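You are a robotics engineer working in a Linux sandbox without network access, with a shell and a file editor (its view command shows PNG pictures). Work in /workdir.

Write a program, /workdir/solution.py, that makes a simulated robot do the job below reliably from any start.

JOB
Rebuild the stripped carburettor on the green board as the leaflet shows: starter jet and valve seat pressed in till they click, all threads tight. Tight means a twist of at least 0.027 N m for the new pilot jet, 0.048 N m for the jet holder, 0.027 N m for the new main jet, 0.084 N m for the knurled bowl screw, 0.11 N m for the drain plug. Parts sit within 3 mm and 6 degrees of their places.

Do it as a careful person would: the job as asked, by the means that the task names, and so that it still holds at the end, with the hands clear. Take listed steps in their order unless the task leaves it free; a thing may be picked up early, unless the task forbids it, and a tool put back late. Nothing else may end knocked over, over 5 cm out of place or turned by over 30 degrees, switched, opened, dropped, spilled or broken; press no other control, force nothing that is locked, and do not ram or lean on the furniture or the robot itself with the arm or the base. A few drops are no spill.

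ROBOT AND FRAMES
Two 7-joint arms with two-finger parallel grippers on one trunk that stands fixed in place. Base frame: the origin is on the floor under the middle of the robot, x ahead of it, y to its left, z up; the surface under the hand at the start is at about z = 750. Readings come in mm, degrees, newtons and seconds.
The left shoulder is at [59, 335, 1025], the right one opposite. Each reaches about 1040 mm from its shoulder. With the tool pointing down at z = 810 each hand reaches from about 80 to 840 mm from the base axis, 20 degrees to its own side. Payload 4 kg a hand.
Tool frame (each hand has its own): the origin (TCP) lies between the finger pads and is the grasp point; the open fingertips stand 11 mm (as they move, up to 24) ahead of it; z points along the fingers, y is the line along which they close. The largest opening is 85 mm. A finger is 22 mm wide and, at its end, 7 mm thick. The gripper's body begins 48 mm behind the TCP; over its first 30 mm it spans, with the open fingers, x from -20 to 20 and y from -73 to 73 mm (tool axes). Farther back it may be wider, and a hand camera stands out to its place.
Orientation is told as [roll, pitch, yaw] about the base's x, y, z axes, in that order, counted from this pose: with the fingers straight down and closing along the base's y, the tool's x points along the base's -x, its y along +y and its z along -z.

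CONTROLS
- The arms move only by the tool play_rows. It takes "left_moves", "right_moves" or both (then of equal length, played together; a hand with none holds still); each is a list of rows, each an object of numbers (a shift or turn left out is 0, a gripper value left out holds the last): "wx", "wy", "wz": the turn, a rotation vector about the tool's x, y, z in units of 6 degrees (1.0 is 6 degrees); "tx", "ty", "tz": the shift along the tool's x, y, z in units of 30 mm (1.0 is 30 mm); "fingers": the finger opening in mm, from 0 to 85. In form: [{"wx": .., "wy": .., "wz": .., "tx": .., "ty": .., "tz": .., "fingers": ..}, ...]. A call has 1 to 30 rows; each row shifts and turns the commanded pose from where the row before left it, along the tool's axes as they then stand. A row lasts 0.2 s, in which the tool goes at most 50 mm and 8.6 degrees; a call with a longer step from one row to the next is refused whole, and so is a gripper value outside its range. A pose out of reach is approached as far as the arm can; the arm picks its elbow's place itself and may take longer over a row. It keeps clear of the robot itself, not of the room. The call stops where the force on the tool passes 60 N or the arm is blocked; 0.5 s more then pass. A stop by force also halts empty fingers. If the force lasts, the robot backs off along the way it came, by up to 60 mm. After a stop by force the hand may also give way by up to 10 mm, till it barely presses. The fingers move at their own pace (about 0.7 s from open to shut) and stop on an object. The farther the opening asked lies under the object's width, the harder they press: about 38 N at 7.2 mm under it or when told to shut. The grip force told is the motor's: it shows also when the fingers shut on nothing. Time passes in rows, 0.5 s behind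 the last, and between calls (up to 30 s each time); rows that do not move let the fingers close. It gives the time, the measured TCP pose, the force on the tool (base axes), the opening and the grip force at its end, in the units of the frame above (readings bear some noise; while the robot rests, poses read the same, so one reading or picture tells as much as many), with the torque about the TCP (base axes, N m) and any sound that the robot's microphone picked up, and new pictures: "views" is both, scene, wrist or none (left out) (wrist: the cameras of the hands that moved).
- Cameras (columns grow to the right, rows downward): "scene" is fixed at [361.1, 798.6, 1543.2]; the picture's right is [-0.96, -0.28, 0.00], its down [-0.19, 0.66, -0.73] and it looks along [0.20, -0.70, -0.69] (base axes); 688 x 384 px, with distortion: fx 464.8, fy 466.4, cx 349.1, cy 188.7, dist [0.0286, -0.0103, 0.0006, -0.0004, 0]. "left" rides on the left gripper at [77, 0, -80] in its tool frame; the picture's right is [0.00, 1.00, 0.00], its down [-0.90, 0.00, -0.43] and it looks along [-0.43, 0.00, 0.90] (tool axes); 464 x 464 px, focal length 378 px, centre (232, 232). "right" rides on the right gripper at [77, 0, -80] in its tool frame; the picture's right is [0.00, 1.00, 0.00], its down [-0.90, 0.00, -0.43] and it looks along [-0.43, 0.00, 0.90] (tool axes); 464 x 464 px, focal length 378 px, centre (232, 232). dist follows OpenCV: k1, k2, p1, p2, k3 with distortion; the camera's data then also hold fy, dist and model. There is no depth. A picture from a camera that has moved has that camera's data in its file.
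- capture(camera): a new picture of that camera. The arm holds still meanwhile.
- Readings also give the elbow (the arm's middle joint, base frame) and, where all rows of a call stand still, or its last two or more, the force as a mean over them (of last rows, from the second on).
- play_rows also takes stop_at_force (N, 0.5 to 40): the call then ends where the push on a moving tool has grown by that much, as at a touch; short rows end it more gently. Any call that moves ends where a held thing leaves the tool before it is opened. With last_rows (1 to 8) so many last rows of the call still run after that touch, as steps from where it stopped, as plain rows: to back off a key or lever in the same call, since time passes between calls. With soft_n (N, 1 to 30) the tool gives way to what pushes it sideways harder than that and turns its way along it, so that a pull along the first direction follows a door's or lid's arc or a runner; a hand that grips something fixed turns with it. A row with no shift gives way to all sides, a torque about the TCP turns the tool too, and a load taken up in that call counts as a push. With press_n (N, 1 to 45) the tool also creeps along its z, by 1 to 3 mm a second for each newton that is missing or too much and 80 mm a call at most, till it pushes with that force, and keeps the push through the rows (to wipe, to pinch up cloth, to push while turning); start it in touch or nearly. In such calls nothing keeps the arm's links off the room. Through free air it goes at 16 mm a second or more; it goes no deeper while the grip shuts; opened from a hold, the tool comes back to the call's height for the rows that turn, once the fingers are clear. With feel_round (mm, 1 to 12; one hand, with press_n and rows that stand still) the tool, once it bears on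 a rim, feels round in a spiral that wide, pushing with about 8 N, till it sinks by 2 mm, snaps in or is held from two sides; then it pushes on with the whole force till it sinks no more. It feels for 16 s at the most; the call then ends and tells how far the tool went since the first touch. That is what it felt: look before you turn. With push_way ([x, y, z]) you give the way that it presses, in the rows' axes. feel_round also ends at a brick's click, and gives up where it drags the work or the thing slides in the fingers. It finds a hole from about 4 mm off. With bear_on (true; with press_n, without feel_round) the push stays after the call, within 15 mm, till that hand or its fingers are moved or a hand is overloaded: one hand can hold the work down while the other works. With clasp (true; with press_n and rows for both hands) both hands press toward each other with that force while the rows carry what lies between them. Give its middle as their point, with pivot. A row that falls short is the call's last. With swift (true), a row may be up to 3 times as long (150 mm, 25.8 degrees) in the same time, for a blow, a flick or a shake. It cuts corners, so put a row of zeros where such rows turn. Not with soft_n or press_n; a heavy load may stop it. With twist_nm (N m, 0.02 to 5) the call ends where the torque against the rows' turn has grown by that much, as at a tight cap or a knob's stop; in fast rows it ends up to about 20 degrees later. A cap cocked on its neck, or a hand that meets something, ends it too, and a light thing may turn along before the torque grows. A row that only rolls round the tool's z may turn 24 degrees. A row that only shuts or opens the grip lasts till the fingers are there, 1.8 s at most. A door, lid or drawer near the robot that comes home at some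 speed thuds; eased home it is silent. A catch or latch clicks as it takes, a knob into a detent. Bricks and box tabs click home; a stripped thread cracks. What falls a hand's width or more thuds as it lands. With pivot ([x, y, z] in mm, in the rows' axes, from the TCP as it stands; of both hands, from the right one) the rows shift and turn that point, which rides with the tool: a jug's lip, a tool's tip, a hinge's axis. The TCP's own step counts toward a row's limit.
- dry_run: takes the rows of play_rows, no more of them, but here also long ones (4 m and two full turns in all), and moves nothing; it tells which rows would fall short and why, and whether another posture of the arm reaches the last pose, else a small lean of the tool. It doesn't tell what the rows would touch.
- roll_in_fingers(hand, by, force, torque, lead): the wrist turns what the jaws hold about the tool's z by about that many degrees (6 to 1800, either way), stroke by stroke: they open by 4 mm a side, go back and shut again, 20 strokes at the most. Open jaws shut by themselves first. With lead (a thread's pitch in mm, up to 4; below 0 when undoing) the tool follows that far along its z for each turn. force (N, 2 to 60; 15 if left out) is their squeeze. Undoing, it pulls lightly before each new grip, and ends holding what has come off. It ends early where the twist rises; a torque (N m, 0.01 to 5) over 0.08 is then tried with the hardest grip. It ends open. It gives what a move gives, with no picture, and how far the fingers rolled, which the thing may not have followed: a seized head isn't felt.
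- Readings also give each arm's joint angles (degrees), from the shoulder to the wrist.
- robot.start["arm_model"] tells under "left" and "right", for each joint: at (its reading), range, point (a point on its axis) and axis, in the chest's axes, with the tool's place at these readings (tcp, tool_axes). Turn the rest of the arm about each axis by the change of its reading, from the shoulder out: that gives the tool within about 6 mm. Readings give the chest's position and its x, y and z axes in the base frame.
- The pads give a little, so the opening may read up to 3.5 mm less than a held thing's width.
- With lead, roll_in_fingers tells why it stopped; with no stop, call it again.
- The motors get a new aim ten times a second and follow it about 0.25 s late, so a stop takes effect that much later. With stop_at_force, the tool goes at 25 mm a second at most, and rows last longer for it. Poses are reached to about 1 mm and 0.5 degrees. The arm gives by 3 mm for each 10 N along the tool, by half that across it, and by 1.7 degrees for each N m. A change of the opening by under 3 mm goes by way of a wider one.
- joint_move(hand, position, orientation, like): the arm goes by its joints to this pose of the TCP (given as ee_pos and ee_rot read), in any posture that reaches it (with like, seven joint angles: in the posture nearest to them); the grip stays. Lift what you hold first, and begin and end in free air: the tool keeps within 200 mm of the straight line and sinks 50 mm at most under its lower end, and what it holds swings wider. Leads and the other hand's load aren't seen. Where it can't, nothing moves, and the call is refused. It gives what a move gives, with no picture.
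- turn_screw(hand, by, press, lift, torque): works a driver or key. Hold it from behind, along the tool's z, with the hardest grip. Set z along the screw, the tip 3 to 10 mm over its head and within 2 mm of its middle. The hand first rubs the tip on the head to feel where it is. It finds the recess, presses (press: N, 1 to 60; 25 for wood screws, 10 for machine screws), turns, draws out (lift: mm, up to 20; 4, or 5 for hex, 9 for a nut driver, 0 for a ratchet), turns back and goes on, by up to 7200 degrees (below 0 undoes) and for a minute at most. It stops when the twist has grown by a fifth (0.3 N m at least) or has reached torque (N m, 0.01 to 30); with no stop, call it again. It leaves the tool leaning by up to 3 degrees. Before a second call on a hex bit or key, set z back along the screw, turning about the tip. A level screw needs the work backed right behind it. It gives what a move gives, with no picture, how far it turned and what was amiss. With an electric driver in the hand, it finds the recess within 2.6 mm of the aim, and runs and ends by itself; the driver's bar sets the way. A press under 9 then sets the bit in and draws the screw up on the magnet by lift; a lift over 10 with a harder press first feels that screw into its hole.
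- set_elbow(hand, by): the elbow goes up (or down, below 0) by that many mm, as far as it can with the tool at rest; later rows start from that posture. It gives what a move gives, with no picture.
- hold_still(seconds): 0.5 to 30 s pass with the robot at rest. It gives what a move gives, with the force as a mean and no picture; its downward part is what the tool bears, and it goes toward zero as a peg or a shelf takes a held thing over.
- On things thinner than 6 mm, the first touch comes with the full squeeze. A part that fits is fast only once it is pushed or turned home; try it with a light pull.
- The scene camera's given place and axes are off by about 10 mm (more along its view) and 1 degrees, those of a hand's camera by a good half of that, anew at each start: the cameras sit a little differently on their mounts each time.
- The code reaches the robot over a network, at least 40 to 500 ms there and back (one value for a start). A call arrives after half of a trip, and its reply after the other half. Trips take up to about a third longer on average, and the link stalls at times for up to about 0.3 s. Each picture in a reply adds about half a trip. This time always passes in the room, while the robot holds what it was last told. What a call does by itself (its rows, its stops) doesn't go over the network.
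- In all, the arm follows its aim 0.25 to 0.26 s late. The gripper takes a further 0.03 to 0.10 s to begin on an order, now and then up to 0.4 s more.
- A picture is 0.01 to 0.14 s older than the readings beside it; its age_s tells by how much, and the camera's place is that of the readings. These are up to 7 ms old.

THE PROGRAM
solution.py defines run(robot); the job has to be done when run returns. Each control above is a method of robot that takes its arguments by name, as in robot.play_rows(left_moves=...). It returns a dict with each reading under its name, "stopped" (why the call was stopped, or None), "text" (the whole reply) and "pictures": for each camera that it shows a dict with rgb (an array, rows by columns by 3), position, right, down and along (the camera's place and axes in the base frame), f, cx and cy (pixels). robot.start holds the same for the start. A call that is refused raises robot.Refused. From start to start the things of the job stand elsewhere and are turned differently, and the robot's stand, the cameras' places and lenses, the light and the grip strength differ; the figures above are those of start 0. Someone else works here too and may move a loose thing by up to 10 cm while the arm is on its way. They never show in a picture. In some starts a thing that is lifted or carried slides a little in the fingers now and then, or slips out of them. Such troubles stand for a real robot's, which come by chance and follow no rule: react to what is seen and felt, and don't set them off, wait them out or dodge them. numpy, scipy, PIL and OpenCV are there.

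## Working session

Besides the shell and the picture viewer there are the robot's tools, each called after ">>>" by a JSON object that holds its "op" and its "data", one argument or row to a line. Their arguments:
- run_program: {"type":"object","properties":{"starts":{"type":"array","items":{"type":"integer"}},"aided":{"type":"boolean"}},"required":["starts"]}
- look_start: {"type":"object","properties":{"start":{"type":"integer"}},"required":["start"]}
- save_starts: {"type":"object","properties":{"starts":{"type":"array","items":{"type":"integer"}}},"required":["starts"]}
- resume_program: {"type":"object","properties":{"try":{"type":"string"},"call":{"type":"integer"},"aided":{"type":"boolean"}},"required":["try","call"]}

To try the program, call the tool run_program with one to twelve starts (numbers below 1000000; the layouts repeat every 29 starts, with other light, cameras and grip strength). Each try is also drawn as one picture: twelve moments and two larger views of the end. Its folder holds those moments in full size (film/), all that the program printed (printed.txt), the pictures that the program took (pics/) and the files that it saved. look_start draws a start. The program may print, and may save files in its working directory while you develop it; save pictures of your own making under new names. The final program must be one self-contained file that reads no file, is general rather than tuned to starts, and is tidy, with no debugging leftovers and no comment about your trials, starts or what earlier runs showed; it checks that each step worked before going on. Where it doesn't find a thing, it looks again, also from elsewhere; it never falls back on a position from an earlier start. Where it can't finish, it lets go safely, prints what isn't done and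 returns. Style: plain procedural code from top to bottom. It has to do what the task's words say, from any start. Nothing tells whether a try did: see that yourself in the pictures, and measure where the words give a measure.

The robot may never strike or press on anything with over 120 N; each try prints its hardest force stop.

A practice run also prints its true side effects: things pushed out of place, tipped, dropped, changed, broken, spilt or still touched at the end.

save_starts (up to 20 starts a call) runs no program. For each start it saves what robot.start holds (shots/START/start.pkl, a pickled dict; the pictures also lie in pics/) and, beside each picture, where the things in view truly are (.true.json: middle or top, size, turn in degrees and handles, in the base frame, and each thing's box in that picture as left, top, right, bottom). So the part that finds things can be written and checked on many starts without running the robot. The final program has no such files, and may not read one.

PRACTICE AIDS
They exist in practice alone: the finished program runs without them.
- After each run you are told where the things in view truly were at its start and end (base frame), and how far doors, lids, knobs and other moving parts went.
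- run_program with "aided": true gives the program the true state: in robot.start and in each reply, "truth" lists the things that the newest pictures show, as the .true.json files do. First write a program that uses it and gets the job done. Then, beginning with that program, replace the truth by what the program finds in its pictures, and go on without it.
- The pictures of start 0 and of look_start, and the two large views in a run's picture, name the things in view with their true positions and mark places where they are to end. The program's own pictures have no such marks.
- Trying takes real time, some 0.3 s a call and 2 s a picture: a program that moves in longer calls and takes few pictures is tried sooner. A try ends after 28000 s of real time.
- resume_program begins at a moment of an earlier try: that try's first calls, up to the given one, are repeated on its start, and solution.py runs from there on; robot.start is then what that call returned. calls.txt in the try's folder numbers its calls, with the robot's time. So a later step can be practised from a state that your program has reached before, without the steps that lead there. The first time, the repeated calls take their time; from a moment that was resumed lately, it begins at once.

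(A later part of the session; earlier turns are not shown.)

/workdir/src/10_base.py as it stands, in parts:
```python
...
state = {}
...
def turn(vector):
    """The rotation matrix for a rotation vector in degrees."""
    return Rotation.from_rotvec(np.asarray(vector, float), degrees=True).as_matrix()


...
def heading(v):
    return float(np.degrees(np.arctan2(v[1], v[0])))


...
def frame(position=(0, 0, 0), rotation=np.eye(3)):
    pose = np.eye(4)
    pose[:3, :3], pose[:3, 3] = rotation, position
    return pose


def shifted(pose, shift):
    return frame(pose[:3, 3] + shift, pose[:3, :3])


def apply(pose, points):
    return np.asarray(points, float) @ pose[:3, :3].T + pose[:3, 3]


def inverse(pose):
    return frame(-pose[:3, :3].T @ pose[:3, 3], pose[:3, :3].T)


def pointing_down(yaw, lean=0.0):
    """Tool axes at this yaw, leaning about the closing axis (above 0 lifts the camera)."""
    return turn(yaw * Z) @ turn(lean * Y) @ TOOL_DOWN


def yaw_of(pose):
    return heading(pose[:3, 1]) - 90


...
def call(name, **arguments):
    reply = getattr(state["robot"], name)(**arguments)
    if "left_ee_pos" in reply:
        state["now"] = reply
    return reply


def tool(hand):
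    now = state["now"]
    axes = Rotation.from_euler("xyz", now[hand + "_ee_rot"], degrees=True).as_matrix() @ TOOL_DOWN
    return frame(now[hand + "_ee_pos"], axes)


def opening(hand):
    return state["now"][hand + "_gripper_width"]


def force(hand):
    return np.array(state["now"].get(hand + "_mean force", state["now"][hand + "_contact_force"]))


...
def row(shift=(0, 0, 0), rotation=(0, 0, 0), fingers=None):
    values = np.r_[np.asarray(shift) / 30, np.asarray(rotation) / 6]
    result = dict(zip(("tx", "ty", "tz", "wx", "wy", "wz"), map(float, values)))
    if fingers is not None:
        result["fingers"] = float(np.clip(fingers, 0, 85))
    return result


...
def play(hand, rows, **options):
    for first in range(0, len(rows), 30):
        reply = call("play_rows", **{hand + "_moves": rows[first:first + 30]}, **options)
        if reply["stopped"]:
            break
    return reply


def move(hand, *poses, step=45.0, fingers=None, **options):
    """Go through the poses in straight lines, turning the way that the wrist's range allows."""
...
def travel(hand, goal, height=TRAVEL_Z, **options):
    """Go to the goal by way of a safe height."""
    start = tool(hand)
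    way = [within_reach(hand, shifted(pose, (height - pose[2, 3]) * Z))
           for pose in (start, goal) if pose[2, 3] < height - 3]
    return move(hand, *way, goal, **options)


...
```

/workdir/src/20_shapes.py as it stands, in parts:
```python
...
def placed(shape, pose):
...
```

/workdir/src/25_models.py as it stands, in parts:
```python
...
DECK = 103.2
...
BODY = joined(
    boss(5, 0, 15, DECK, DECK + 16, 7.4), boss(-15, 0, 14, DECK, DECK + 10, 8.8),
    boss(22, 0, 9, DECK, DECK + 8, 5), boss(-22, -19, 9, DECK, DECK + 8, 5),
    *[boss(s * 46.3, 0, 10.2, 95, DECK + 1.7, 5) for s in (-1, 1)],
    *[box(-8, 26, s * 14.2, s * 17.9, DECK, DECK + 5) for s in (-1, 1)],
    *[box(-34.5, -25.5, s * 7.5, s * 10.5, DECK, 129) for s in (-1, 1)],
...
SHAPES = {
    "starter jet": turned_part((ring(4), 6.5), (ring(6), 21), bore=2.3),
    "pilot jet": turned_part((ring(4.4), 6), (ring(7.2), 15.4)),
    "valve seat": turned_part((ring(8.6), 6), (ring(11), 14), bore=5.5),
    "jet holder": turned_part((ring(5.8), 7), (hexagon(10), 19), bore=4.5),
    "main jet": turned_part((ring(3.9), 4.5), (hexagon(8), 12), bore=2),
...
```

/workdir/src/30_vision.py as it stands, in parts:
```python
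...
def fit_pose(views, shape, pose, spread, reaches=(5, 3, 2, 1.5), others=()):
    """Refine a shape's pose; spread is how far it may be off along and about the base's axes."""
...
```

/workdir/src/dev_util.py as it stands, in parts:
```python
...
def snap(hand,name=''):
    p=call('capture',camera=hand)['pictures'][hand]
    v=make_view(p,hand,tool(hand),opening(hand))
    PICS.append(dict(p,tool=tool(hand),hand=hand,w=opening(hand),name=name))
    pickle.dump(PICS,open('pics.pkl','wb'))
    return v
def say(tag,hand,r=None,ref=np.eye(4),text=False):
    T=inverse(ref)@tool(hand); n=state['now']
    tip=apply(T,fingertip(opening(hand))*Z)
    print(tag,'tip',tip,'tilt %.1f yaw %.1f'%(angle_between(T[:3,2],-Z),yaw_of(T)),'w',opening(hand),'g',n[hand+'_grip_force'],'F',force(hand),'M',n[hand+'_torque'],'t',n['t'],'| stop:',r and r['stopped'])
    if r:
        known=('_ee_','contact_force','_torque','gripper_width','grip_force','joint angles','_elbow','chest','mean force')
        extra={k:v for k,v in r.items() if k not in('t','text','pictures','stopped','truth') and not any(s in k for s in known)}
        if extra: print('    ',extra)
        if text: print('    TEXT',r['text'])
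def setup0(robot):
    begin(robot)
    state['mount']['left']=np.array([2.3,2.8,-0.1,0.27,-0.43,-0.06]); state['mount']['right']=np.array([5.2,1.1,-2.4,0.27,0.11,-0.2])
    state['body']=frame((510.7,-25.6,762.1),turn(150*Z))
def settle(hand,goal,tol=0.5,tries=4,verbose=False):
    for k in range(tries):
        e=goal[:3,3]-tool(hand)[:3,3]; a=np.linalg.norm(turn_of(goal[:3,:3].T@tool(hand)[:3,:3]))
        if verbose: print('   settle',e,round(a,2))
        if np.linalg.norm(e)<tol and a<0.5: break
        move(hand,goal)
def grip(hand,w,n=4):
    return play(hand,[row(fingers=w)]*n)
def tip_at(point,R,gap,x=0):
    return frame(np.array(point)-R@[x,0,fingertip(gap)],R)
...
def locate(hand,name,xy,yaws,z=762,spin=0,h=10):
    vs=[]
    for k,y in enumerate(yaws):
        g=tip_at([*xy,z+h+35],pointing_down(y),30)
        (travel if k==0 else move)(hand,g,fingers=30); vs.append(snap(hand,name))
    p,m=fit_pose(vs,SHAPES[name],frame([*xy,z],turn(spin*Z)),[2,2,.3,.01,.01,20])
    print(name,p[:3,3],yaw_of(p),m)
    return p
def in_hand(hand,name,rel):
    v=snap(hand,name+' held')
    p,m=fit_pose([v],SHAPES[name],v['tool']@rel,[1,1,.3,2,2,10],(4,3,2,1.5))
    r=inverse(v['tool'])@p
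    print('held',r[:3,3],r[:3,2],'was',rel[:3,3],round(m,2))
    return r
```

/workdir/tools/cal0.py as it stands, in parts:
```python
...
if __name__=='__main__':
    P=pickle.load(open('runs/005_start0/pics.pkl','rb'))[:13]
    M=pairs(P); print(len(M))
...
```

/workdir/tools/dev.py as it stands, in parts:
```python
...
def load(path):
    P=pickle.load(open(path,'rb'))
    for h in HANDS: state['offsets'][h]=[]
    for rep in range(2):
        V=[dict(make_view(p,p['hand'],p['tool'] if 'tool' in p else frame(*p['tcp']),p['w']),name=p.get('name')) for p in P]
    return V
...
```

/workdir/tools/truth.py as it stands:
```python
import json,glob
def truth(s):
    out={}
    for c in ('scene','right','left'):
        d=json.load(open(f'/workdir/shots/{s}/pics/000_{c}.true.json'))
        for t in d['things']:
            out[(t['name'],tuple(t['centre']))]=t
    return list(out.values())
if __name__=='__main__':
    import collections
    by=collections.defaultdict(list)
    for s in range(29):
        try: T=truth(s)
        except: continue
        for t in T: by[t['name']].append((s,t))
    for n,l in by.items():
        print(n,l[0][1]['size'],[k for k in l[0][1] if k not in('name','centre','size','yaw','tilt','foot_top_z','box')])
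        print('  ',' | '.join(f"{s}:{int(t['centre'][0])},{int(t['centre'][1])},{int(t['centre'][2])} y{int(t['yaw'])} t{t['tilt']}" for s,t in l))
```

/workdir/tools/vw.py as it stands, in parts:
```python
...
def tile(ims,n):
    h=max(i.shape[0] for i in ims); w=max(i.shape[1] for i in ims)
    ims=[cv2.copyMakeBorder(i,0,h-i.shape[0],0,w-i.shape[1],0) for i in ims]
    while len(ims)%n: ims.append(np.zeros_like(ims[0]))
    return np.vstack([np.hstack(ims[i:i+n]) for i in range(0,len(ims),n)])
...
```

>>> {"op": "run_program", "data": {
  "starts": [0],
  "aided": true
}}

```text
start 0: the program ran to its end; ended at 39 s after 33 calls; force stops 0; side effects: none; picture: runs/008_start0/film.png
truly, at the start (base frame, mm): stripped carburettor body middle [508.0, -23.0, 830.0], turned 150.0 degrees; twin float middle [610.0, 263.0, 769.0], turned 177.0 degrees; jet baffle middle [626.0, -50.0, 768.0], turned -175.0 degrees; bowl gasket middle [655.0, -180.0, 772.0], turned -90.0 degrees; washed float bowl middle [484.0, -199.0, 786.0], turned 60.0 degrees; copper washer middle [605.0, -262.0, 772.0], turned -90.0 degrees; intake collar middle [521.0, -285.0, 787.0], turned 180.0 degrees; new pilot jet middle [648.0, 173.0, 769.0], turned 62.0 degrees; starter jet middle [488.0, 129.0, 772.0], turned 110.0 degrees; float valve seat middle [635.0, 47.0, 769.0], turned 62.0 degrees; jet holder middle [643.0, -18.0, 771.0], turned -62.0 degrees; new main jet middle [677.0, 255.0, 768.0], turned 114.0 degrees; drain plug middle [583.0, -335.0, 771.0], turned -56.0 degrees; knurled bowl screw middle [675.0, -262.0, 793.0], turned -90.0 degrees; knurled bowl screw middle [675.0, -307.0, 793.0], turned -90.0 degrees; green job board middle [590.0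, -40.0, 780.0], turned -90.0 degrees
truly, at the end (base frame, mm): stripped carburettor body middle [508.0, -23.0, 830.0], turned 150.0 degrees; twin float middle [610.0, 263.0, 769.0], turned 177.0 degrees; jet baffle middle [626.0, -50.0, 768.0], turned -175.0 degrees; bowl gasket middle [655.0, -180.0, 772.0], turned -90.0 degrees; washed float bowl middle [484.0, -199.0, 786.0], turned 60.0 degrees; copper washer middle [605.0, -262.0, 772.0], turned -90.0 degrees; intake collar middle [521.0, -285.0, 787.0], turned 180.0 degrees; starter jet middle [539.0, -20.0, 878.0], turned -171.0 degrees; float valve seat middle [635.0, 47.0, 769.0], turned 62.0 degrees; jet holder middle [643.0, -18.0, 771.0], turned -62.0 degrees; new main jet middle [677.0, 255.0, 768.0], turned 114.0 degrees; green job board middle [590.0, -40.0, 780.0], turned -90.0 degrees; fuel tap lever middle [750.0, -97.0, 759.0], turned to 0.0 degrees (shut 0.0, open 90.0); fuel tap middle [774.0, -64.0, 763.0], turned -96.0 degrees; small sprocket middle [828.0, -55.0, 753.0], turned -90.0 degrees; alloy clutch plate middle [828.0, -55.0, 751.0], turned -44.0 degrees
truly, parts that move: fuel tap lever turns from 0 (shut) to 90 (open) degrees: 0 at the start, 0 to 0 on the way, 0 at the end
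6, 21.7, 65.3, -16.3, 71.9, -84.9]
left_elbow: [277.1, 116.0, 1316.1]
right_ee_pos: [371.3, -439.6, 1011.1]
right_ee_rot: [0.0, 0.1, -108.7]
right_contact_force: [1.4, -0.3, -0.1]
right_torque: [0.0, 0.01, 0.01]
right_gripper_width: 85.2
right_grip_force: 0.1
right_joint angles: [-60.7, 9.4, -47.0, 106.3, 7.3, 67.4, 82.6]
right_elbow: [85.1, -386.5, 1440.2]
left joints allow a turn about the tool's z of: [300.0, -110.0]
chest position: [-0.1, 0.0, 1024.7]
chest axes: [[1.0, 0.0, 0.0], [0.0, 1.0, 0.0], [0.0, 0.0, 1.0]]
stopped in row 7 (left hand): the force on the tool changed by as much as was asked; the commanded pose now lies on the row's line, as far along as the tool got
foot [-22.24 -19.2  110.4 ]
feel tip [-22.17 -24.9  116.8 ] tilt 1.0 yaw 89.9 w 6.6 g 36.1 F [-2.18 -0.74  6.71] M [0.02, -0.03, -0.02] t 36.1 | stop: stopped in row 5 (left hand): it sank and bears again, or is held from two sides; the commanded pose is now the measured one
     {"left joints allow a turn about the tool's z of": [300.0, -110.0], 'the left tool went since the first touch': [-0.7, 0.2, -5.5], 'heard': 'snap', 'stopped in row 5 (left hand)': 'it sank and bears again, or is held from two sides; the commanded pose is now the measured one'}
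    TEXT t: 36.1
left_ee_pos: [542.3, -14.7, 903.3]
left_ee_rot: [0.6, -0.8, -120.1]
left_contact_force: [-1.0, -1.3, 0.2]
left_mean force: [-2.18, -0.74, 6.71]
left_torque: [0.02, -0.03, -0.02]
left_gripper_width: 6.6
left_grip_force: 36.1
left_joint angles: [45.3, 45.3, 21.2, 66.9, -16.8, 70.0, -84.2]
left_elbow: [274.8, 121.0, 1321.3]
right_ee_pos: [371.3, -439.6, 1011.1]
right_ee_rot: [0.0, 0.1, -108.7]
right_contact_force: [0.1, -0.5, 0.3]
right_mean force: [0.09, -0.03, -0.04]
right_torque: [0.0, -0.03, 0.02]
right_gripper_width: 85.2
right_grip_force: 0.1
right_joint angles: [-60.7, 9.4, -47.0, 106.3, 7.3, 67.4, 82.6]
right_elbow: [85.1, -386.5, 1440.2]
left joints allow a turn about the tool's z of: [300.0, -110.0]
the left tool went since the first touch: [-0.7, 0.2, -5.5]
chest position: [-0.1, 0.0, 1024.7]
chest axes: [[1.0, 0.0, 0.0], [0.0, 1.0, 0.0], [0.0, 0.0, 1.0]]
heard: snap
stopped in row 5 (left hand): it sank and bears again, or is held from two sides; the commanded pose is now the measured one
foot [-21.98 -18.6  104.57]
open tip [-22.17 -24.9  116.86] tilt 1.0 yaw 89.9 w 12.0 g 0.0 F [ 0.06 -0.27  0.14] M [0.01, 0.01, 0.0] t 38.0 | stop: None
     {"left joints allow a turn about the tool's z of": [300.0, -110.0]}
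```

```bash
cd /workdir && grep -vE "^(left|right)_|^chest|TEXT" runs/008_start0/printed.txt | cut -c1-200 | head -40; cat > tools/show.py <<'EOF'
"""show.py RUN [indices] : crops round the fingertips"""
import sys
exec(open('/workdir/tools/dev.py').read())
run=glob.glob(f'/workdir/runs/{int(sys.argv[1]):03d}_start{sys.argv[2]}')[0]
P=pickle.load(open(run+'/pics.pkl','rb'))
idx=eval(sys.argv[3]) if len(sys.argv)>3 else range(len(P))
half=int(sys.argv[4]) if len(sys.argv)>4 else 70
n=int(sys.argv[5]) if len(sys.argv)>5 else 4
size=min(1500//n,500)
ims=[]
for i in idx:
    p=P[i]; c=(232,min(300 if half<150 else 232,464-half))
    im=p['rgb'][c[1]-half:c[1]+half,c[0]-half:c[0]+half,::-1]
    im=cv2.resize(im,(size,size),interpolation=cv2.INTER_CUBIC)
    cv2.putText(im,f"{i} {p.get('name','')}",(2,14),0,.5,(0,255,255))
    ims.append(im)
cv2.imwrite('/workdir/v/a.png',tile(ims,n))
EOF
python3 tools/show.py 8 0 "range(7)" 80
```

```text
starter jet [487.9  128.65 761.8 ] -9.12031315764159 0.6860268082699207
   settle [ 0.53 -1.01  0.1 ] 0.14
   settle [0.03 0.39 0.7 ] 0.14
   settle [-0.47  0.29 -0.3 ] 0.14
   settle [ 0.03  0.19 -0.2 ] 0.28
   settle [ 0.73 -0.51  0.1 ] 0.14
   settle [-0.77 -0.21 -0.1 ] 0.36
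   settle [ 0.43  0.09 -0.2 ] 0.14
down tip [493.15 126.53 774.06] tilt 0.1 yaw -200.0 w 18.1 g 0.0 F [-0.8  0.4  0.1] M [-0.02, -0.01, 0.01] t 16.7 | stop: None
shut tip [493.25 126.43 774.09] tilt 0.1 yaw -200.0 w 6.6 g 37.0 F [-0.05  0.19  0.3 ] M [0.03, 0.0, 0.0] t 18.5 | stop: None
     {"left joints allow a turn about the tool's z of": [230.0, -220.0]}
left joints allow a turn about the tool's z of: [230.0, -220.0]
up tip [492.25 126.83 812.69] tilt 0.1 yaw -200.0 w 6.6 g 36.8 F [-0.8  0.1 -0.4] M [0.02, -0.02, -0.01] t 19.5 | stop: None
held [-6.13 -0.31 36.72] [ 0.01  0.01 -1.  ] was [-5.82 -0.23 36.69] 0.58
yaw -120.00000000000003
275.8892660869047
   settle [-1.22  0.21 -0.28] 0.28
   settle [-0.02  0.41  0.42] 0.28
   settle [-0.22  0.31  0.62] 0.28
   settle [1.28 0.01 0.32] 0.28
over tip [-22.77 -25.16 127.09] tilt 0.2 yaw -270.0 w 6.6 g 36.4 F [-0.1  0.1 -0.4] M [0.0, -0.01, 0.0] t 31.0 | stop: None
foot [-22.48 -18.99 114.8 ]
touch tip [-22.53 -25.37 122.69] tilt 0.2 yaw -270.0 w 6.6 g 36.2 F [-0.9 -0.2  0.2] M [-0.03, 0.03, -0.04] t 33.3 | stop: stopped in row 7 (left hand): the force on the tool changed by as much as was
     {"left joints allow a turn about the tool's z of": [300.0, -110.0], 'stopped in row 7 (left hand)': "the force on the tool changed by as much as was asked; the commanded pose now lies on the row'
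left joints allow a turn about the tool's z of: [300.0, -110.0]
stopped in row 7 (left hand): the force on the tool changed by as much as was asked; the commanded pose now lies on the row's line, as far along as the tool got
foot [-22.24 -19.2  110.4 ]
feel tip [-22.17 -24.9  116.8 ] tilt 1.0 yaw 89.9 w 6.6 g 36.1 F [-2.18 -0.74  6.71] M [0.02, -0.03, -0.02] t 36.1 | stop: stopped in row 5 (left hand): it sank and bears again, or is held from two si
     {"left joints allow a turn about the tool's z of": [300.0, -110.0], 'the left tool went since the first touch': [-0.7, 0.2, -5.5], 'heard': 'snap', 'stopped in row 5 (left hand)': 'it sank and be
left joints allow a turn about the tool's z of: [300.0, -110.0]
the left tool went since the first touch: [-0.7, 0.2, -5.5]
heard: snap
stopped in row 5 (left hand): it sank and bears again, or is held from two sides; the commanded pose is now the measured one
foot [-21.98 -18.6  104.57]
open tip [-22.17 -24.9  116.86] tilt 1.0 yaw 89.9 w 12.0 g 0.0 F [ 0.06 -0.27  0.14] M [0.01, 0.01, 0.0] t 38.0 | stop: None
     {"left joints allow a turn about the tool's z of": [300.0, -110.0]}
```

View /workdir/v/a.png

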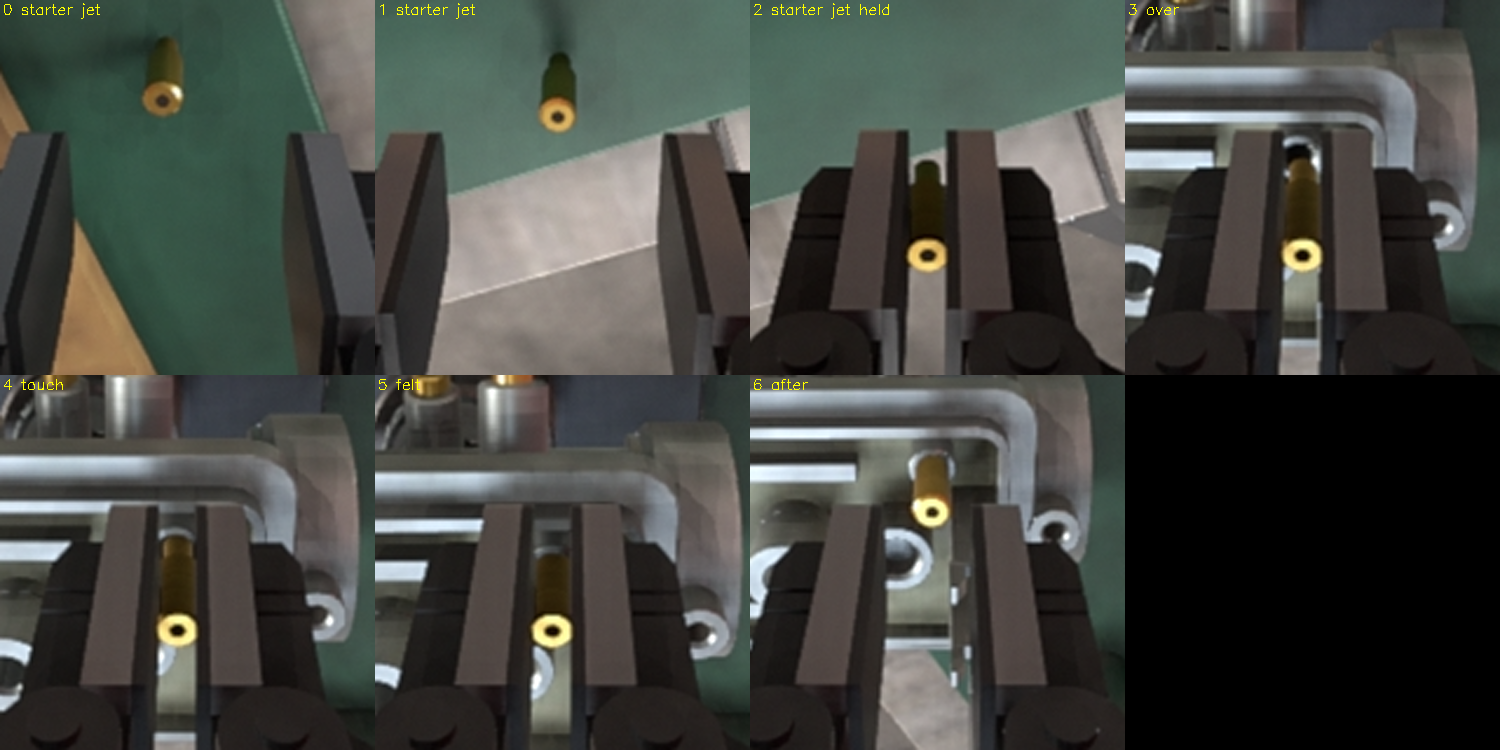

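```bash
cd /workdir && python3 - <<'EOF'
s=open('src/dev_util.py').read()
s=s.replace("PICS=[]\n","""PICS=[]
def print(*a,**k):
    with open('log.txt','a') as f: f.write(' '.join(str(x) for x in a)+'\\n')
""")
s=s.replace("'chest','mean force')","'chest','mean force','joints allow','stopped in')")
s=s.replace("'| stop:',r and r['stopped'])","'| stop:',r and r['stopped'] and r['stopped'].split('; the commanded')[0].split('hand): ')[-1])")
s=s.replace("if text: print('    TEXT',r['text'])","if text: print('    TEXT',[l for l in r['text'].split('\\n') if not l.startswith(('left_','right_','chest','t:'))])")
s+='''
def pick(h,name,p,yaw,tipz,x=0,width=7,shut=0,extra=12,rel_only=False):
    R=pointing_down(yaw)
    g=tip_at(apply(p,[0,0,tipz]),R,width,x=x)
    move(h,shifted(g,12*Z),fingers=width+extra); settle(h,shifted(g,12*Z),.7,2)
    move(h,g); settle(h,g,.6,3)
    r=grip(h,shut); say('shut',h,r,p)
    rel=inverse(tool(h))@p
    move(h,shifted(g,40*Z))
    return in_hand(h,name,rel)
def over(h,rel,mouth,yaw,gap=3):
    B=state['body']; R=pointing_down(heading(B[:3,0])+yaw)
    g=frame(apply(B,mouth)+gap*Z-R@rel[:3,3],R)
    travel(h,shifted(g,30*Z)); settle(h,shifted(g,30*Z),.7,2); move(h,g); settle(h,g,.6,3); foot('over',h,rel)
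def foot(tag,h,rel,r=None,text=False):
    say(tag,h,r,state['body'],text); print('      foot',apply(inverse(state['body'])@tool(h),rel[:3,3])-DECK*Z)
def measure(h,name,xyz,yaws,spin=0,H=45):
    B=state['body']; vs=[]
    for y in yaws:
        g=tip_at(apply(B,[xyz[0],xyz[1],DECK+H]),pointing_down(heading(B[:3,0])+y),30)
        move(h,g,fingers=30); vs.append(snap(h,name))
    B2,m=fit_pose(vs,BODY,B,[2,2,.5,.1,.1,2])
    res=[fit_pose(vs,SHAPES[name],B2@frame(np.array(xyz)+(DECK+dz)*Z,turn(spin*Z)),[.5,.5,3,.01,.01,20],others=placed(BODY,B2)['solids']) for dz in(-3,0,3)]
    p,m2=max(res,key=lambda r:r[1]); q=inverse(B2)@p
    print('measure',name,q[:3,3]-DECK*Z,'yaw %.0f'%yaw_of(q),round(m2,2),'body',(inverse(B)@B2)[:3,3],round(m,2))
    return q
'''
open('src/dev_util.py','w').write(s)
EOF
cat > src/dev_x.py <<'EOF'

def run(robot):
    setup0(robot); B=state['body']; h='left'; n='pilot jet'
    p=locate(h,n,(648,173),(70,160))
    rel=pick(h,n,p,160,10.5)
    over(h,rel,[22,0,DECK+8],0)
    snap(h,'over')
    r=play(h,[row((0,0,1.0))]*12,stop_at_force=3); foot('touch',h,rel,r)
    r=play(h,[row()]*5,press_n=6,feel_round=2); foot('feel',h,rel,r)
    snap(h,'felt')
    r=grip(h,14); say('open',h,r,B)
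    move(h,shifted(tool(h),20*Z))
    measure(h,n,[22,0,5],(0,-70,70))
EOF
./mk; tail -3 runs/008_start0/calls.txt | cut -c1-200
```

```text
31 38.0 s play_rows
32 38.8 s play_rows
33 39.0 s capture
```

>>> {"op": "resume_program", "data": {
  "try": "008_start0",
  "call": 33,
  "aided": true
}}

```text
start 0: the program ran to its end; ended at 94 s after 31 calls; force stops 0; side effects: none; picture: runs/009_start0/film.png
truly, at the start (base frame, mm): stripped carburettor body middle [508.0, -23.0, 830.0], turned 150.0 degrees; twin float middle [610.0, 263.0, 769.0], turned 177.0 degrees; jet baffle middle [626.0, -50.0, 768.0], turned -175.0 degrees; bowl gasket middle [655.0, -180.0, 772.0], turned -90.0 degrees; washed float bowl middle [484.0, -199.0, 786.0], turned 60.0 degrees; copper washer middle [605.0, -262.0, 772.0], turned -90.0 degrees; intake collar middle [521.0, -285.0, 787.0], turned 180.0 degrees; new pilot jet middle [648.0, 173.0, 769.0], turned 62.0 degrees; starter jet middle [488.0, 129.0, 772.0], turned 110.0 degrees; float valve seat middle [635.0, 47.0, 769.0], turned 62.0 degrees; jet holder middle [643.0, -18.0, 771.0], turned -62.0 degrees; new main jet middle [677.0, 255.0, 768.0], turned 114.0 degrees; drain plug middle [583.0, -335.0, 771.0], turned -56.0 degrees; knurled bowl screw middle [675.0, -262.0, 793.0], turned -90.0 degrees; knurled bowl screw middle [675.0, -307.0, 793.0], turned -90.0 degrees; green job board middle [590.0, -40.0, 780.0], turned -90.0 degrees
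truly, at the end (base frame, mm): stripped carburettor body middle [506.0, -23.0, 830.0], turned 149.0 degrees; twin float middle [610.0, 263.0, 769.0], turned 177.0 degrees; jet baffle middle [626.0, -50.0, 768.0], turned -175.0 degrees; bowl gasket middle [655.0, -180.0, 772.0], turned -90.0 degrees; washed float bowl middle [484.0, -199.0, 786.0], turned 60.0 degrees; new pilot jet middle [491.0, -14.0, 879.0], turned 49.0 degrees; starter jet middle [538.0, -20.0, 878.0], turned -172.0 degrees; float valve seat middle [635.0, 47.0, 769.0], turned 62.0 degrees; jet holder middle [643.0, -18.0, 771.0], turned -62.0 degrees; new main jet middle [677.0, 255.0, 768.0], turned 114.0 degrees; knurled bowl screw middle [675.0, -262.0, 793.0], turned -90.0 degrees; knurled bowl screw middle [675.0, -307.0, 793.0], turned -90.0 degrees; green job board middle [590.0, -40.0, 780.0], turned -90.0 degrees; fuel tap lever middle [750.0, -97.0, 759.0], turned to 0.0 degrees (shut 0.0, open 90.0); fuel tap middle [774.0, -64.0, 763.0], turned -96.0 degrees; small sprocket middle [828.0, -55.0, 753.0], turned -90.0 degrees
truly, parts that move: fuel tap lever turns from 0 (shut) to 90 (open) degrees: 0 at the start, 0 to 0 on the way, 0 at the end
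```

```bash
cd /workdir && cat runs/009_start0/log.txt; python3 tools/show.py 9 0 "range(8)" 80
```

```text
pilot jet [647.71 172.73 762.44] -4.033501483159242 0.7889630281506819
shut tip [ 0.55 -0.21 10.54] tilt 0.1 yaw -196.5 w 7.2 g 37.9 F [ 0.01 -0.12 -0.06] M [0.01, 0.02, -0.01] t 54.0 | stop: None
held [-0.63 -0.37 34.95] [ 0.02  0.02 -1.  ] was [-0.6  -0.04 34.96] 0.66
over tip [ 21.68   0.12 123.88] tilt 0.4 yaw -0.2 w 7.2 g 38.0 F [ 0.1 -0.3  0.1] M [0.0, 0.02, 0.01] t 63.2 | stop: None
      foot [22.35 -0.2  10.15]
touch tip [ 22.82  -0.35 120.68] tilt 0.4 yaw -0.2 w 7.2 g 37.6 F [-0.5  2.1 -2.6] M [0.08, 0.02, 0.01] t 64.9 | stop: the force on the tool changed by as much as was asked
      foot [23.53 -0.69  6.95]
feel tip [ 23.67   0.44 120.09] tilt 1.1 yaw 0.1 w 7.2 g 37.5 F [-0.49  0.36  5.71] M [-0.01, -0.02, -0.03] t 82.2 | stop: None
     {'the left tool went since the first touch': [-1.5, 0.1, -0.7]}
      foot [24.14  0.2   6.34]
open tip [ 24.01   0.74 120.18] tilt 1.2 yaw 0.1 w 14.1 g 0.0 F [ 0.01  0.29 -0.05] M [-0.01, 0.02, -0.01] t 84.5 | stop: None
measure pilot jet [22.05 -0.11  6.86] yaw -6 0.69 body [ 1.48 -0.05 -0.41] 0.6
```

View /workdir/v/a.png

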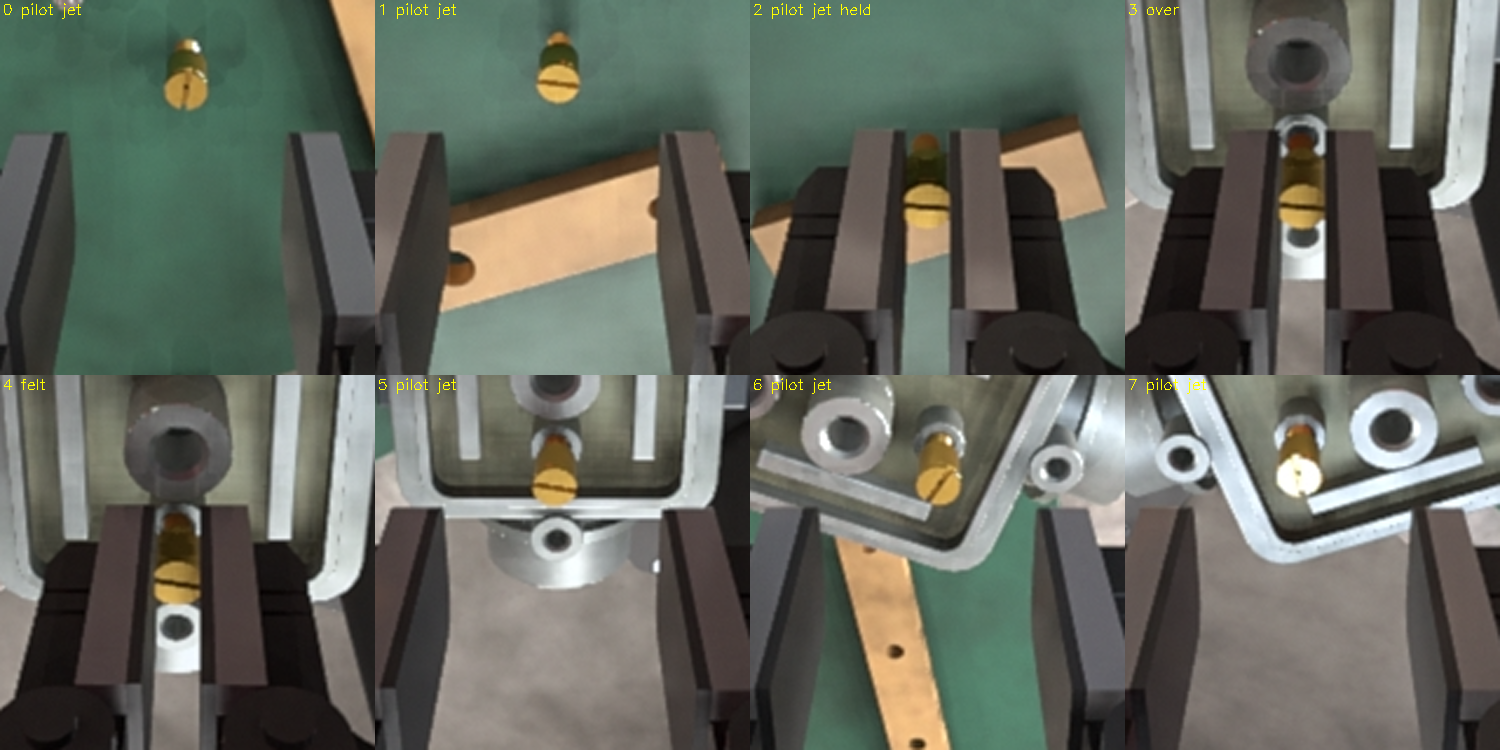

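```bash
cd /workdir && python3 - <<'EOF'
s=open('src/dev_util.py').read()
s=s.replace("    return q\n","    state['body']=B2\n    return q\n")
s+='''
def roll(h,xy,tipz,yaw,width,**kw):
    B=state['body']
    g=tip_at(apply(B,[*xy,DECK+tipz]),pointing_down(heading(B[:3,0])+yaw),width)
    move(h,shifted(g,12*Z),fingers=width+8); settle(h,shifted(g,12*Z),.7,2); move(h,g); settle(h,g,.5,4); say('at',h,ref=shifted(B,DECK*Z))
    r=call('roll_in_fingers',hand=h,**kw); say('rolled',h,r,shifted(B,DECK*Z),True)
    move(h,shifted(tool(h),20*Z))
'''
open('src/dev_util.py','w').write(s)
EOF
cat > src/dev_x.py <<'EOF'

def run(robot):
    setup0(robot); h='left'; n='pilot jet'
    state['body']=state['body']@frame((1.5,0,0))
    q=measure(h,n,[22,0,6],(70,0))
    for k in range(3):
        roll(h,(22,0),17,0,7.2,by=360,force=15,torque=0.04,lead=0.1)
        q=measure(h,n,[22,0,q[2,3]-DECK-1],(0,70))
EOF
./mk; tail -1 runs/009_start0/calls.txt | cut -c1-200
```

```text
64 94.2 s capture
```

>>> {"op": "resume_program", "data": {
  "try": "009_start0",
  "call": 64
}}

```text
start 0: the program ran to its end; ended at 188 s after 40 calls; force stops 0; side effects: none; picture: runs/010_start0/film.png
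truly, at the start (base frame, mm): stripped carburettor body middle [508.0, -23.0, 830.0], turned 150.0 degrees; twin float middle [610.0, 263.0, 769.0], turned 177.0 degrees; jet baffle middle [626.0, -50.0, 768.0], turned -175.0 degrees; bowl gasket middle [655.0, -180.0, 772.0], turned -90.0 degrees; washed float bowl middle [484.0, -199.0, 786.0], turned 60.0 degrees; copper washer middle [605.0, -262.0, 772.0], turned -90.0 degrees; intake collar middle [521.0, -285.0, 787.0], turned 180.0 degrees; new pilot jet middle [648.0, 173.0, 769.0], turned 62.0 degrees; starter jet middle [488.0, 129.0, 772.0], turned 110.0 degrees; float valve seat middle [635.0, 47.0, 769.0], turned 62.0 degrees; jet holder middle [643.0, -18.0, 771.0], turned -62.0 degrees; new main jet middle [677.0, 255.0, 768.0], turned 114.0 degrees; drain plug middle [583.0, -335.0, 771.0], turned -56.0 degrees; knurled bowl screw middle [675.0, -262.0, 793.0], turned -90.0 degrees; knurled bowl screw middle [675.0, -307.0, 793.0], turned -90.0 degrees; green job board middle [590.0, -40.0, 780.0], turned -90.0 degrees
truly, at the end (base frame, mm): stripped carburettor body middle [507.0, -23.0, 830.0], turned 150.0 degrees; twin float middle [610.0, 263.0, 769.0], turned 177.0 degrees; jet baffle middle [626.0, -50.0, 768.0], turned -175.0 degrees; bowl gasket middle [655.0, -180.0, 772.0], turned -90.0 degrees; washed float bowl middle [484.0, -199.0, 786.0], turned 60.0 degrees; new pilot jet middle [492.0, -14.0, 878.0], turned 166.0 degrees; starter jet middle [539.0, -20.0, 878.0], turned -171.0 degrees; float valve seat middle [635.0, 47.0, 769.0], turned 62.0 degrees; jet holder middle [643.0, -18.0, 771.0], turned -62.0 degrees; new main jet middle [677.0, 255.0, 768.0], turned 114.0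 degrees; knurled bowl screw middle [675.0, -262.0, 793.0], turned -90.0 degrees; knurled bowl screw middle [675.0, -307.0, 793.0], turned -90.0 degrees; green job board middle [590.0, -40.0, 780.0], turned -90.0 degrees; fuel tap lever middle [750.0, -97.0, 759.0], turned to 0.0 degrees (shut 0.0, open 90.0); fuel tap middle [774.0, -64.0, 763.0], turned -96.0 degrees; small sprocket middle [828.0, -55.0, 753.0], turned -90.0 degrees
truly, parts that move: fuel tap lever turns from 0 (shut) to 90 (open) degrees: 0 at the start, 0 to 0 on the way, 0 at the end
```

```bash
cd /workdir && cat $(ls -d runs/* | tail -1)/log.txt
```

```text
measure pilot jet [21.98  0.03  6.79] yaw 4 0.64 body [-1.23  0.08 -0.49] 0.62
at tip [22.35  0.06 17.06] tilt 0.1 yaw 0.1 w 14.7 g 0.0 F [ 1.   0.2 -0.9] M [-0.01, 0.03, -0.01] t 90.2 | stop: None
rolled tip [22.38 -0.38 16.84] tilt 0.1 yaw -4.4 w 12.7 g 0.0 F [-0.06 -0.35 -0.11] M [0.01, 0.02, 0.0] t 101.2 | stop: the twist at the wrist rose to the torque asked for
     {'fingers rolled': 2.0, 'strokes': 2}
    TEXT ['fingers rolled: 2.0', 'strokes: 2', 'stopped: the twist at the wrist rose to the torque asked for']
measure pilot jet [21.84 -0.06  7.04] yaw 2 0.67 body [ 0.31 -0.43  0.42] 0.61
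at tip [22.43 -0.94 16.49] tilt 0.5 yaw 0.0 w 15.0 g 0.1 F [ 0.7 -0.4  0.3] M [-0.02, 0.02, 0.01] t 115.3 | stop: None
rolled tip [21.96  0.24 17.06] tilt 0.4 yaw -180.3 w 12.9 g 0.1 F [-0.17 -0.05 -0.11] M [-0.02, -0.02, -0.01] t 137.6 | stop: None
     {'fingers rolled': 360.0, 'strokes': 3}
    TEXT ['fingers rolled: 360.0', 'strokes: 3']
measure pilot jet [21.9  -0.02  6.01] yaw -2 0.65 body [-0.06  0.31 -0.02] 0.61
at tip [21.7   0.41 17.31] tilt 0.5 yaw -0.1 w 14.3 g 0.1 F [ 0.2  0.7 -0.5] M [0.01, 0.0, 0.03] t 153.8 | stop: None
rolled tip [21.71  0.01 16.59] tilt 0.4 yaw -119.7 w 13.0 g 0.1 F [-0.19 -0.08  0.02] M [0.01, 0.0, -0.02] t 180.6 | stop: the twist at the wrist rose to the torque asked for
     {'fingers rolled': 211.0, 'strokes': 5}
    TEXT ['fingers rolled: 211.0', 'strokes: 5', 'stopped: the twist at the wrist rose to the torque asked for']
measure pilot jet [21.88  0.02  5.89] yaw 4 0.69 body [-0.22  0.2  -0.37] 0.62
```

```bash
cd /workdir && cat >> src/dev_util.py <<'EOF'
def mz(h,n=8):
    return np.mean([play(h,[row()])[h+'_torque'][2] for _ in range(n)])
def trace(h,xy,tipz,yaw,width,shut,steps,n=8):
    B=state['body']
    g=tip_at(apply(B,[*xy,DECK+tipz]),pointing_down(heading(B[:3,0])+yaw),width)
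    move(h,shifted(g,12*Z),fingers=width+8); settle(h,shifted(g,12*Z),.7,2); move(h,g); settle(h,g,.5,4); say('at',h,ref=shifted(B,DECK*Z))
    print('free %.3f'%mz(h,16)); r=grip(h,shut); say('shut',h,r,shifted(B,DECK*Z)); print('held %.3f'%mz(h,n))
    for s in steps:
        r=play(h,[row(rotation=(0,0,s))]); m=mz(h,n); print(s,'yaw %.1f Mz %.3f'%(yaw_of(inverse(B)@tool(h)),m),force(h),r.get('heard'),opening(h))
    snap(h,'turned')
    grip(h,width+8); move(h,shifted(tool(h),20*Z))
EOF
cat > src/dev_x.py <<'EOF'

def run(robot):
    setup0(robot); h='left'; n='pilot jet'
    state['body']=state['body']@frame((.5,0,0))
    q=measure(h,n,[22,0,6],(70,0))
    trace(h,(22,0),17,0,7.2,0,[3]*5+[6]*5+[15]*6)
    q=measure(h,n,[22,0,q[2,3]-DECK],(0,70))
EOF
./mk; tail -1 runs/010_start0/calls.txt | cut -c1-200
```

```text
104 188.0 s capture
```

>>> {"op": "resume_program", "data": {
  "try": "010_start0",
  "call": 104
}}

```text
start 0: the program ran to its end; ended at 357 s after 183 calls; force stops 0; side effects: none; picture: runs/011_start0/film.png
truly, at the start (base frame, mm): stripped carburettor body middle [508.0, -23.0, 830.0], turned 150.0 degrees; twin float middle [610.0, 263.0, 769.0], turned 177.0 degrees; jet baffle middle [626.0, -50.0, 768.0], turned -175.0 degrees; bowl gasket middle [655.0, -180.0, 772.0], turned -90.0 degrees; washed float bowl middle [484.0, -199.0, 786.0], turned 60.0 degrees; copper washer middle [605.0, -262.0, 772.0], turned -90.0 degrees; intake collar middle [521.0, -285.0, 787.0], turned 180.0 degrees; new pilot jet middle [648.0, 173.0, 769.0], turned 62.0 degrees; starter jet middle [488.0, 129.0, 772.0], turned 110.0 degrees; float valve seat middle [635.0, 47.0, 769.0], turned 62.0 degrees; jet holder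 middle [643.0, -18.0, 771.0], turned -62.0 degrees; new main jet middle [677.0, 255.0, 768.0], turned 114.0 degrees; drain plug middle [583.0, -335.0, 771.0], turned -56.0 degrees; knurled bowl screw middle [675.0, -262.0, 793.0], turned -90.0 degrees; knurled bowl screw middle [675.0, -307.0, 793.0], turned -90.0 degrees; green job board middle [590.0, -40.0, 780.0], turned -90.0 degrees
truly, at the end (base frame, mm): stripped carburettor body middle [507.0, -25.0, 830.0], turned 150.0 degrees; twin float middle [610.0, 263.0, 769.0], turned 177.0 degrees; jet baffle middle [626.0, -51.0, 768.0], turned -175.0 degrees; bowl gasket middle [655.0, -181.0, 772.0], turned -90.0 degrees; washed float bowl middle [484.0, -200.0, 786.0], turned 60.0 degrees; new pilot jet middle [491.0, -16.0, 877.0], turned -105.0 degrees; starter jet middle [539.0, -21.0, 878.0], turned -171.0 degrees; float valve seat middle [635.0, 46.0, 769.0], turned 62.0 degrees; jet holder middle [643.0, -19.0, 771.0], turned -62.0 degrees; new main jet middle [677.0, 254.0, 768.0], turned 114.0 degrees; knurled bowl screw middle [675.0, -263.0, 793.0], turned -90.0 degrees; knurled bowl screw middle [675.0, -308.0, 793.0], turned -90.0 degrees; green job board middle [590.0, -41.0, 780.0], turned -90.0 degrees; fuel tap lever middle [750.0, -97.0, 759.0], turned to 0.0 degrees (shut 0.0, open 90.0); fuel tap middle [774.0, -64.0, 763.0], turned -96.0 degrees; small sprocket middle [828.0, -55.0, 753.0], turned -90.0 degrees
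truly, parts that move: fuel tap lever turns from 0 (shut) to 90 (open) degrees: 0 at the start, 0 to 0 on the way, 0 at the end
```

```bash
cd /workdir && cat $(ls -d runs/* | tail -1)/log.txt
```

```text
measure pilot jet [21.89 -0.06  5.35] yaw -4 0.7 body [-0.5  -0.17 -0.16] 0.63
at tip [21.93  0.06 16.68] tilt 0.1 yaw -0.1 w 14.7 g 0.1 F [ 0.6  0.4 -0.2] M [0.0, 0.04, 0.01] t 200.9 | stop: None
free 0.001
shut tip [22.62  0.42 16.48] tilt 0.2 yaw -0.1 w 7.2 g 37.1 F [0.71 1.29 0.09] M [0.04, -0.03, -0.01] t 216.3 | stop: None
held -0.000
3 yaw -3.1 Mz 0.005 [-0.18  2.9   0.08] None 7.2
3 yaw -5.9 Mz 0.006 [-0.08  2.53 -0.11] None 7.2
3 yaw -9.3 Mz 0.016 [ 0.05  3.27 -0.27] None 7.2
3 yaw -12.1 Mz 0.051 [-0.4   2.86  0.31] None 7.2
3 yaw -14.8 Mz 0.014 [-0.3   2.3   0.22] None 7.2
6 yaw -21.2 Mz 0.010 [-0.34  2.36  0.06] None 7.2
6 yaw -27.3 Mz 0.003 [0.71 2.48 0.04] None 7.2
6 yaw -33.3 Mz 0.019 [0.16 2.89 0.  ] None 7.2
6 yaw -39.2 Mz -0.009 [0.44 0.19 0.22] None 7.2
6 yaw -45.2 Mz 0.009 [ 0.21  0.11 -0.19] None 7.2
15 yaw -60.2 Mz -0.006 [ 1.4   0.02 -0.08] None 7.2
15 yaw -75.2 Mz 0.001 [0.61 0.75 0.05] None 7.2
15 yaw -90.0 Mz 0.009 [ 0.84 -0.07  0.15] None 7.2
15 yaw -105.0 Mz 0.009 [ 0.07 -0.03  0.03] None 7.2
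15 yaw -120.3 Mz 0.021 [1.83 0.7  0.09] None 7.2
15 yaw -135.2 Mz -0.013 [1.28 0.17 0.13] None 7.2
measure pilot jet [21.82 -0.06  5.35] yaw 4 0.71 body [0.29 0.91 0.06] 0.62
```

```bash
cd /workdir && cat >> src/dev_util.py <<'EOF'
_call=call
def call(name,**a):
    r=_call(name,**a)
    if r.get('heard'): print('      HEARD',r['heard'],r.get('t'))
    return r
EOF
cat > src/dev_x.py <<'EOF'

def run(robot):
    setup0(robot); h='left'; n='pilot jet'
    state['body']=state['body']@frame((.5,0,0))
    q=measure(h,n,[22,0,6],(70,0))
    trace(h,(22,0),17,0,7.2,0,[1.5]*16+[-3]*4+[3]*6,n=10)
    q=measure(h,n,[22,0,q[2,3]-DECK],(0,70))
EOF
./mk
```

```text
(no output)
```

>>> {"op": "resume_program", "data": {
  "try": "010_start0",
  "call": 104
}}

```text
start 0: the program ran to its end; ended at 483 s after 332 calls; force stops 0; side effects: none; picture: runs/012_start0/film.png
truly, at the start (base frame, mm): stripped carburettor body middle [508.0, -23.0, 830.0], turned 150.0 degrees; twin float middle [610.0, 263.0, 769.0], turned 177.0 degrees; jet baffle middle [626.0, -50.0, 768.0], turned -175.0 degrees; bowl gasket middle [655.0, -180.0, 772.0], turned -90.0 degrees; washed float bowl middle [484.0, -199.0, 786.0], turned 60.0 degrees; copper washer middle [605.0, -262.0, 772.0], turned -90.0 degrees; intake collar middle [521.0, -285.0, 787.0], turned 180.0 degrees; new pilot jet middle [648.0, 173.0, 769.0], turned 62.0 degrees; starter jet middle [488.0, 129.0, 772.0], turned 110.0 degrees; float valve seat middle [635.0, 47.0, 769.0], turned 62.0 degrees; jet holder middle [643.0, -18.0, 771.0], turned -62.0 degrees; new main jet middle [677.0, 255.0, 768.0], turned 114.0 degrees; drain plug middle [583.0, -335.0, 771.0], turned -56.0 degrees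; knurled bowl screw middle [675.0, -262.0, 793.0], turned -90.0 degrees; knurled bowl screw middle [675.0, -307.0, 793.0], turned -90.0 degrees; green job board middle [590.0, -40.0, 780.0], turned -90.0 degrees
truly, at the end (base frame, mm): stripped carburettor body middle [507.0, -23.0, 830.0], turned 150.0 degrees; twin float middle [610.0, 263.0, 769.0], turned 177.0 degrees; jet baffle middle [626.0, -50.0, 768.0], turned -175.0 degrees; bowl gasket middle [655.0, -180.0, 772.0], turned -90.0 degrees; washed float bowl middle [484.0, -199.0, 786.0], turned 60.0 degrees; new pilot jet middle [492.0, -14.0, 878.0], turned 21.0 degrees; starter jet middle [539.0, -20.0, 878.0], turned -171.0 degrees; float valve seat middle [635.0, 47.0, 769.0], turned 62.0 degrees; jet holder middle [643.0, -18.0, 771.0], turned -62.0 degrees; new main jet middle [677.0, 255.0, 768.0], turned 114.0 degrees; knurled bowl screw middle [675.0, -262.0, 793.0], turned -90.0 degrees; knurled bowl screw middle [675.0, -307.0, 793.0], turned -90.0 degrees; green job board middle [590.0, -40.0, 780.0], turned -90.0 degrees; fuel tap lever middle [750.0, -97.0, 759.0], turned to 0.0 degrees (shut 0.0, open 90.0); fuel tap middle [774.0, -64.0, 763.0], turned -96.0 degrees; small sprocket middle [828.0, -55.0, 753.0], turned -90.0 degrees
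truly, parts that move: fuel tap lever turns from 0 (shut) to 90 (open) degrees: 0 at the start, 0 to 0 on the way, 0 at the end
```

```bash
cd /workdir && cat $(ls -d runs/* | tail -1)/log.txt
```

```text
measure pilot jet [21.78 -0.08  5.76] yaw 3 0.71 body [-0.42 -0.46 -0.28] 0.62
at tip [22.22  0.53 17.73] tilt 0.3 yaw 0.0 w 14.7 g 0.0 F [ 0.7 -0.3  0. ] M [-0.03, -0.04, 0.0] t 205.7 | stop: None
free -0.006
shut tip [22.1   0.34 17.73] tilt 0.3 yaw 0.0 w 7.0 g 36.5 F [-0.02  0.05  0.35] M [0.02, 0.0, -0.03] t 221.2 | stop: None
held 0.000
1.5 yaw -1.5 Mz -0.015 [-0.03 -0.02  0.1 ] None 0.0
1.5 yaw -3.0 Mz -0.001 [ 0.05 -0.01 -0.21] None 0.0
1.5 yaw -4.5 Mz 0.003 [-0.31 -0.18  0.33] None 0.0
1.5 yaw -6.0 Mz 0.008 [-0.28 -0.34  2.26] None 0.0
1.5 yaw -7.4 Mz -0.001 [ 0.23 -1.13  2.62] None 0.0
1.5 yaw -9.1 Mz 0.005 [ 0.07 -0.44  2.93] None 0.0
1.5 yaw -10.4 Mz -0.009 [-0.25 -0.12  0.02] None 0.0
1.5 yaw -11.9 Mz 0.007 [-0.06  0.24  0.36] None 0.0
1.5 yaw -13.3 Mz -0.003 [-0.22  0.18  0.  ] None 0.0
1.5 yaw -15.2 Mz 0.012 [ 0.16  0.06 -0.11] None 0.0
1.5 yaw -16.4 Mz 0.001 [ 0.29 -0.03  0.19] None 0.0
1.5 yaw -17.9 Mz -0.013 [-0.13  0.    0.04] None 0.0
1.5 yaw -19.3 Mz -0.014 [ 0.06 -0.23 -0.05] None 0.0
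1.5 yaw -21.2 Mz 0.000 [ 0.25 -0.33  1.1 ] None 0.0
1.5 yaw -22.5 Mz -0.007 [ 0.11 -0.16  0.12] None 0.0
1.5 yaw -24.0 Mz 0.003 [-0.29 -0.09  0.25] None 0.0
-3 yaw -20.9 Mz 0.002 [0.24 0.11 0.01] None 0.0
-3 yaw -18.0 Mz 0.002 [-0.17 -0.01 -0.2 ] None 0.0
-3 yaw -15.0 Mz -0.008 [ 0.27  0.01 -0.05] None 0.0
-3 yaw -12.1 Mz 0.005 [-0.11 -0.13  0.  ] None 0.0
3 yaw -14.8 Mz 0.002 [-0.08 -0.08 -0.09] None 0.0
3 yaw -17.8 Mz 0.005 [ 0.29 -0.11  0.03] None 0.0
3 yaw -20.9 Mz 0.004 [0.13 0.08 0.33] None 0.0
3 yaw -24.1 Mz 0.005 [ 0.    0.13 -0.27] None 0.0
3 yaw -26.9 Mz -0.010 [-0.32  0.07 -0.07] None 0.0
3 yaw -30.0 Mz 0.005 [-0.18  0.09 -0.02] None 0.0
measure pilot jet [21.72 -0.16  5.32] yaw 8 0.71 body [-0.3   0.16  0.4 ] 0.58
```

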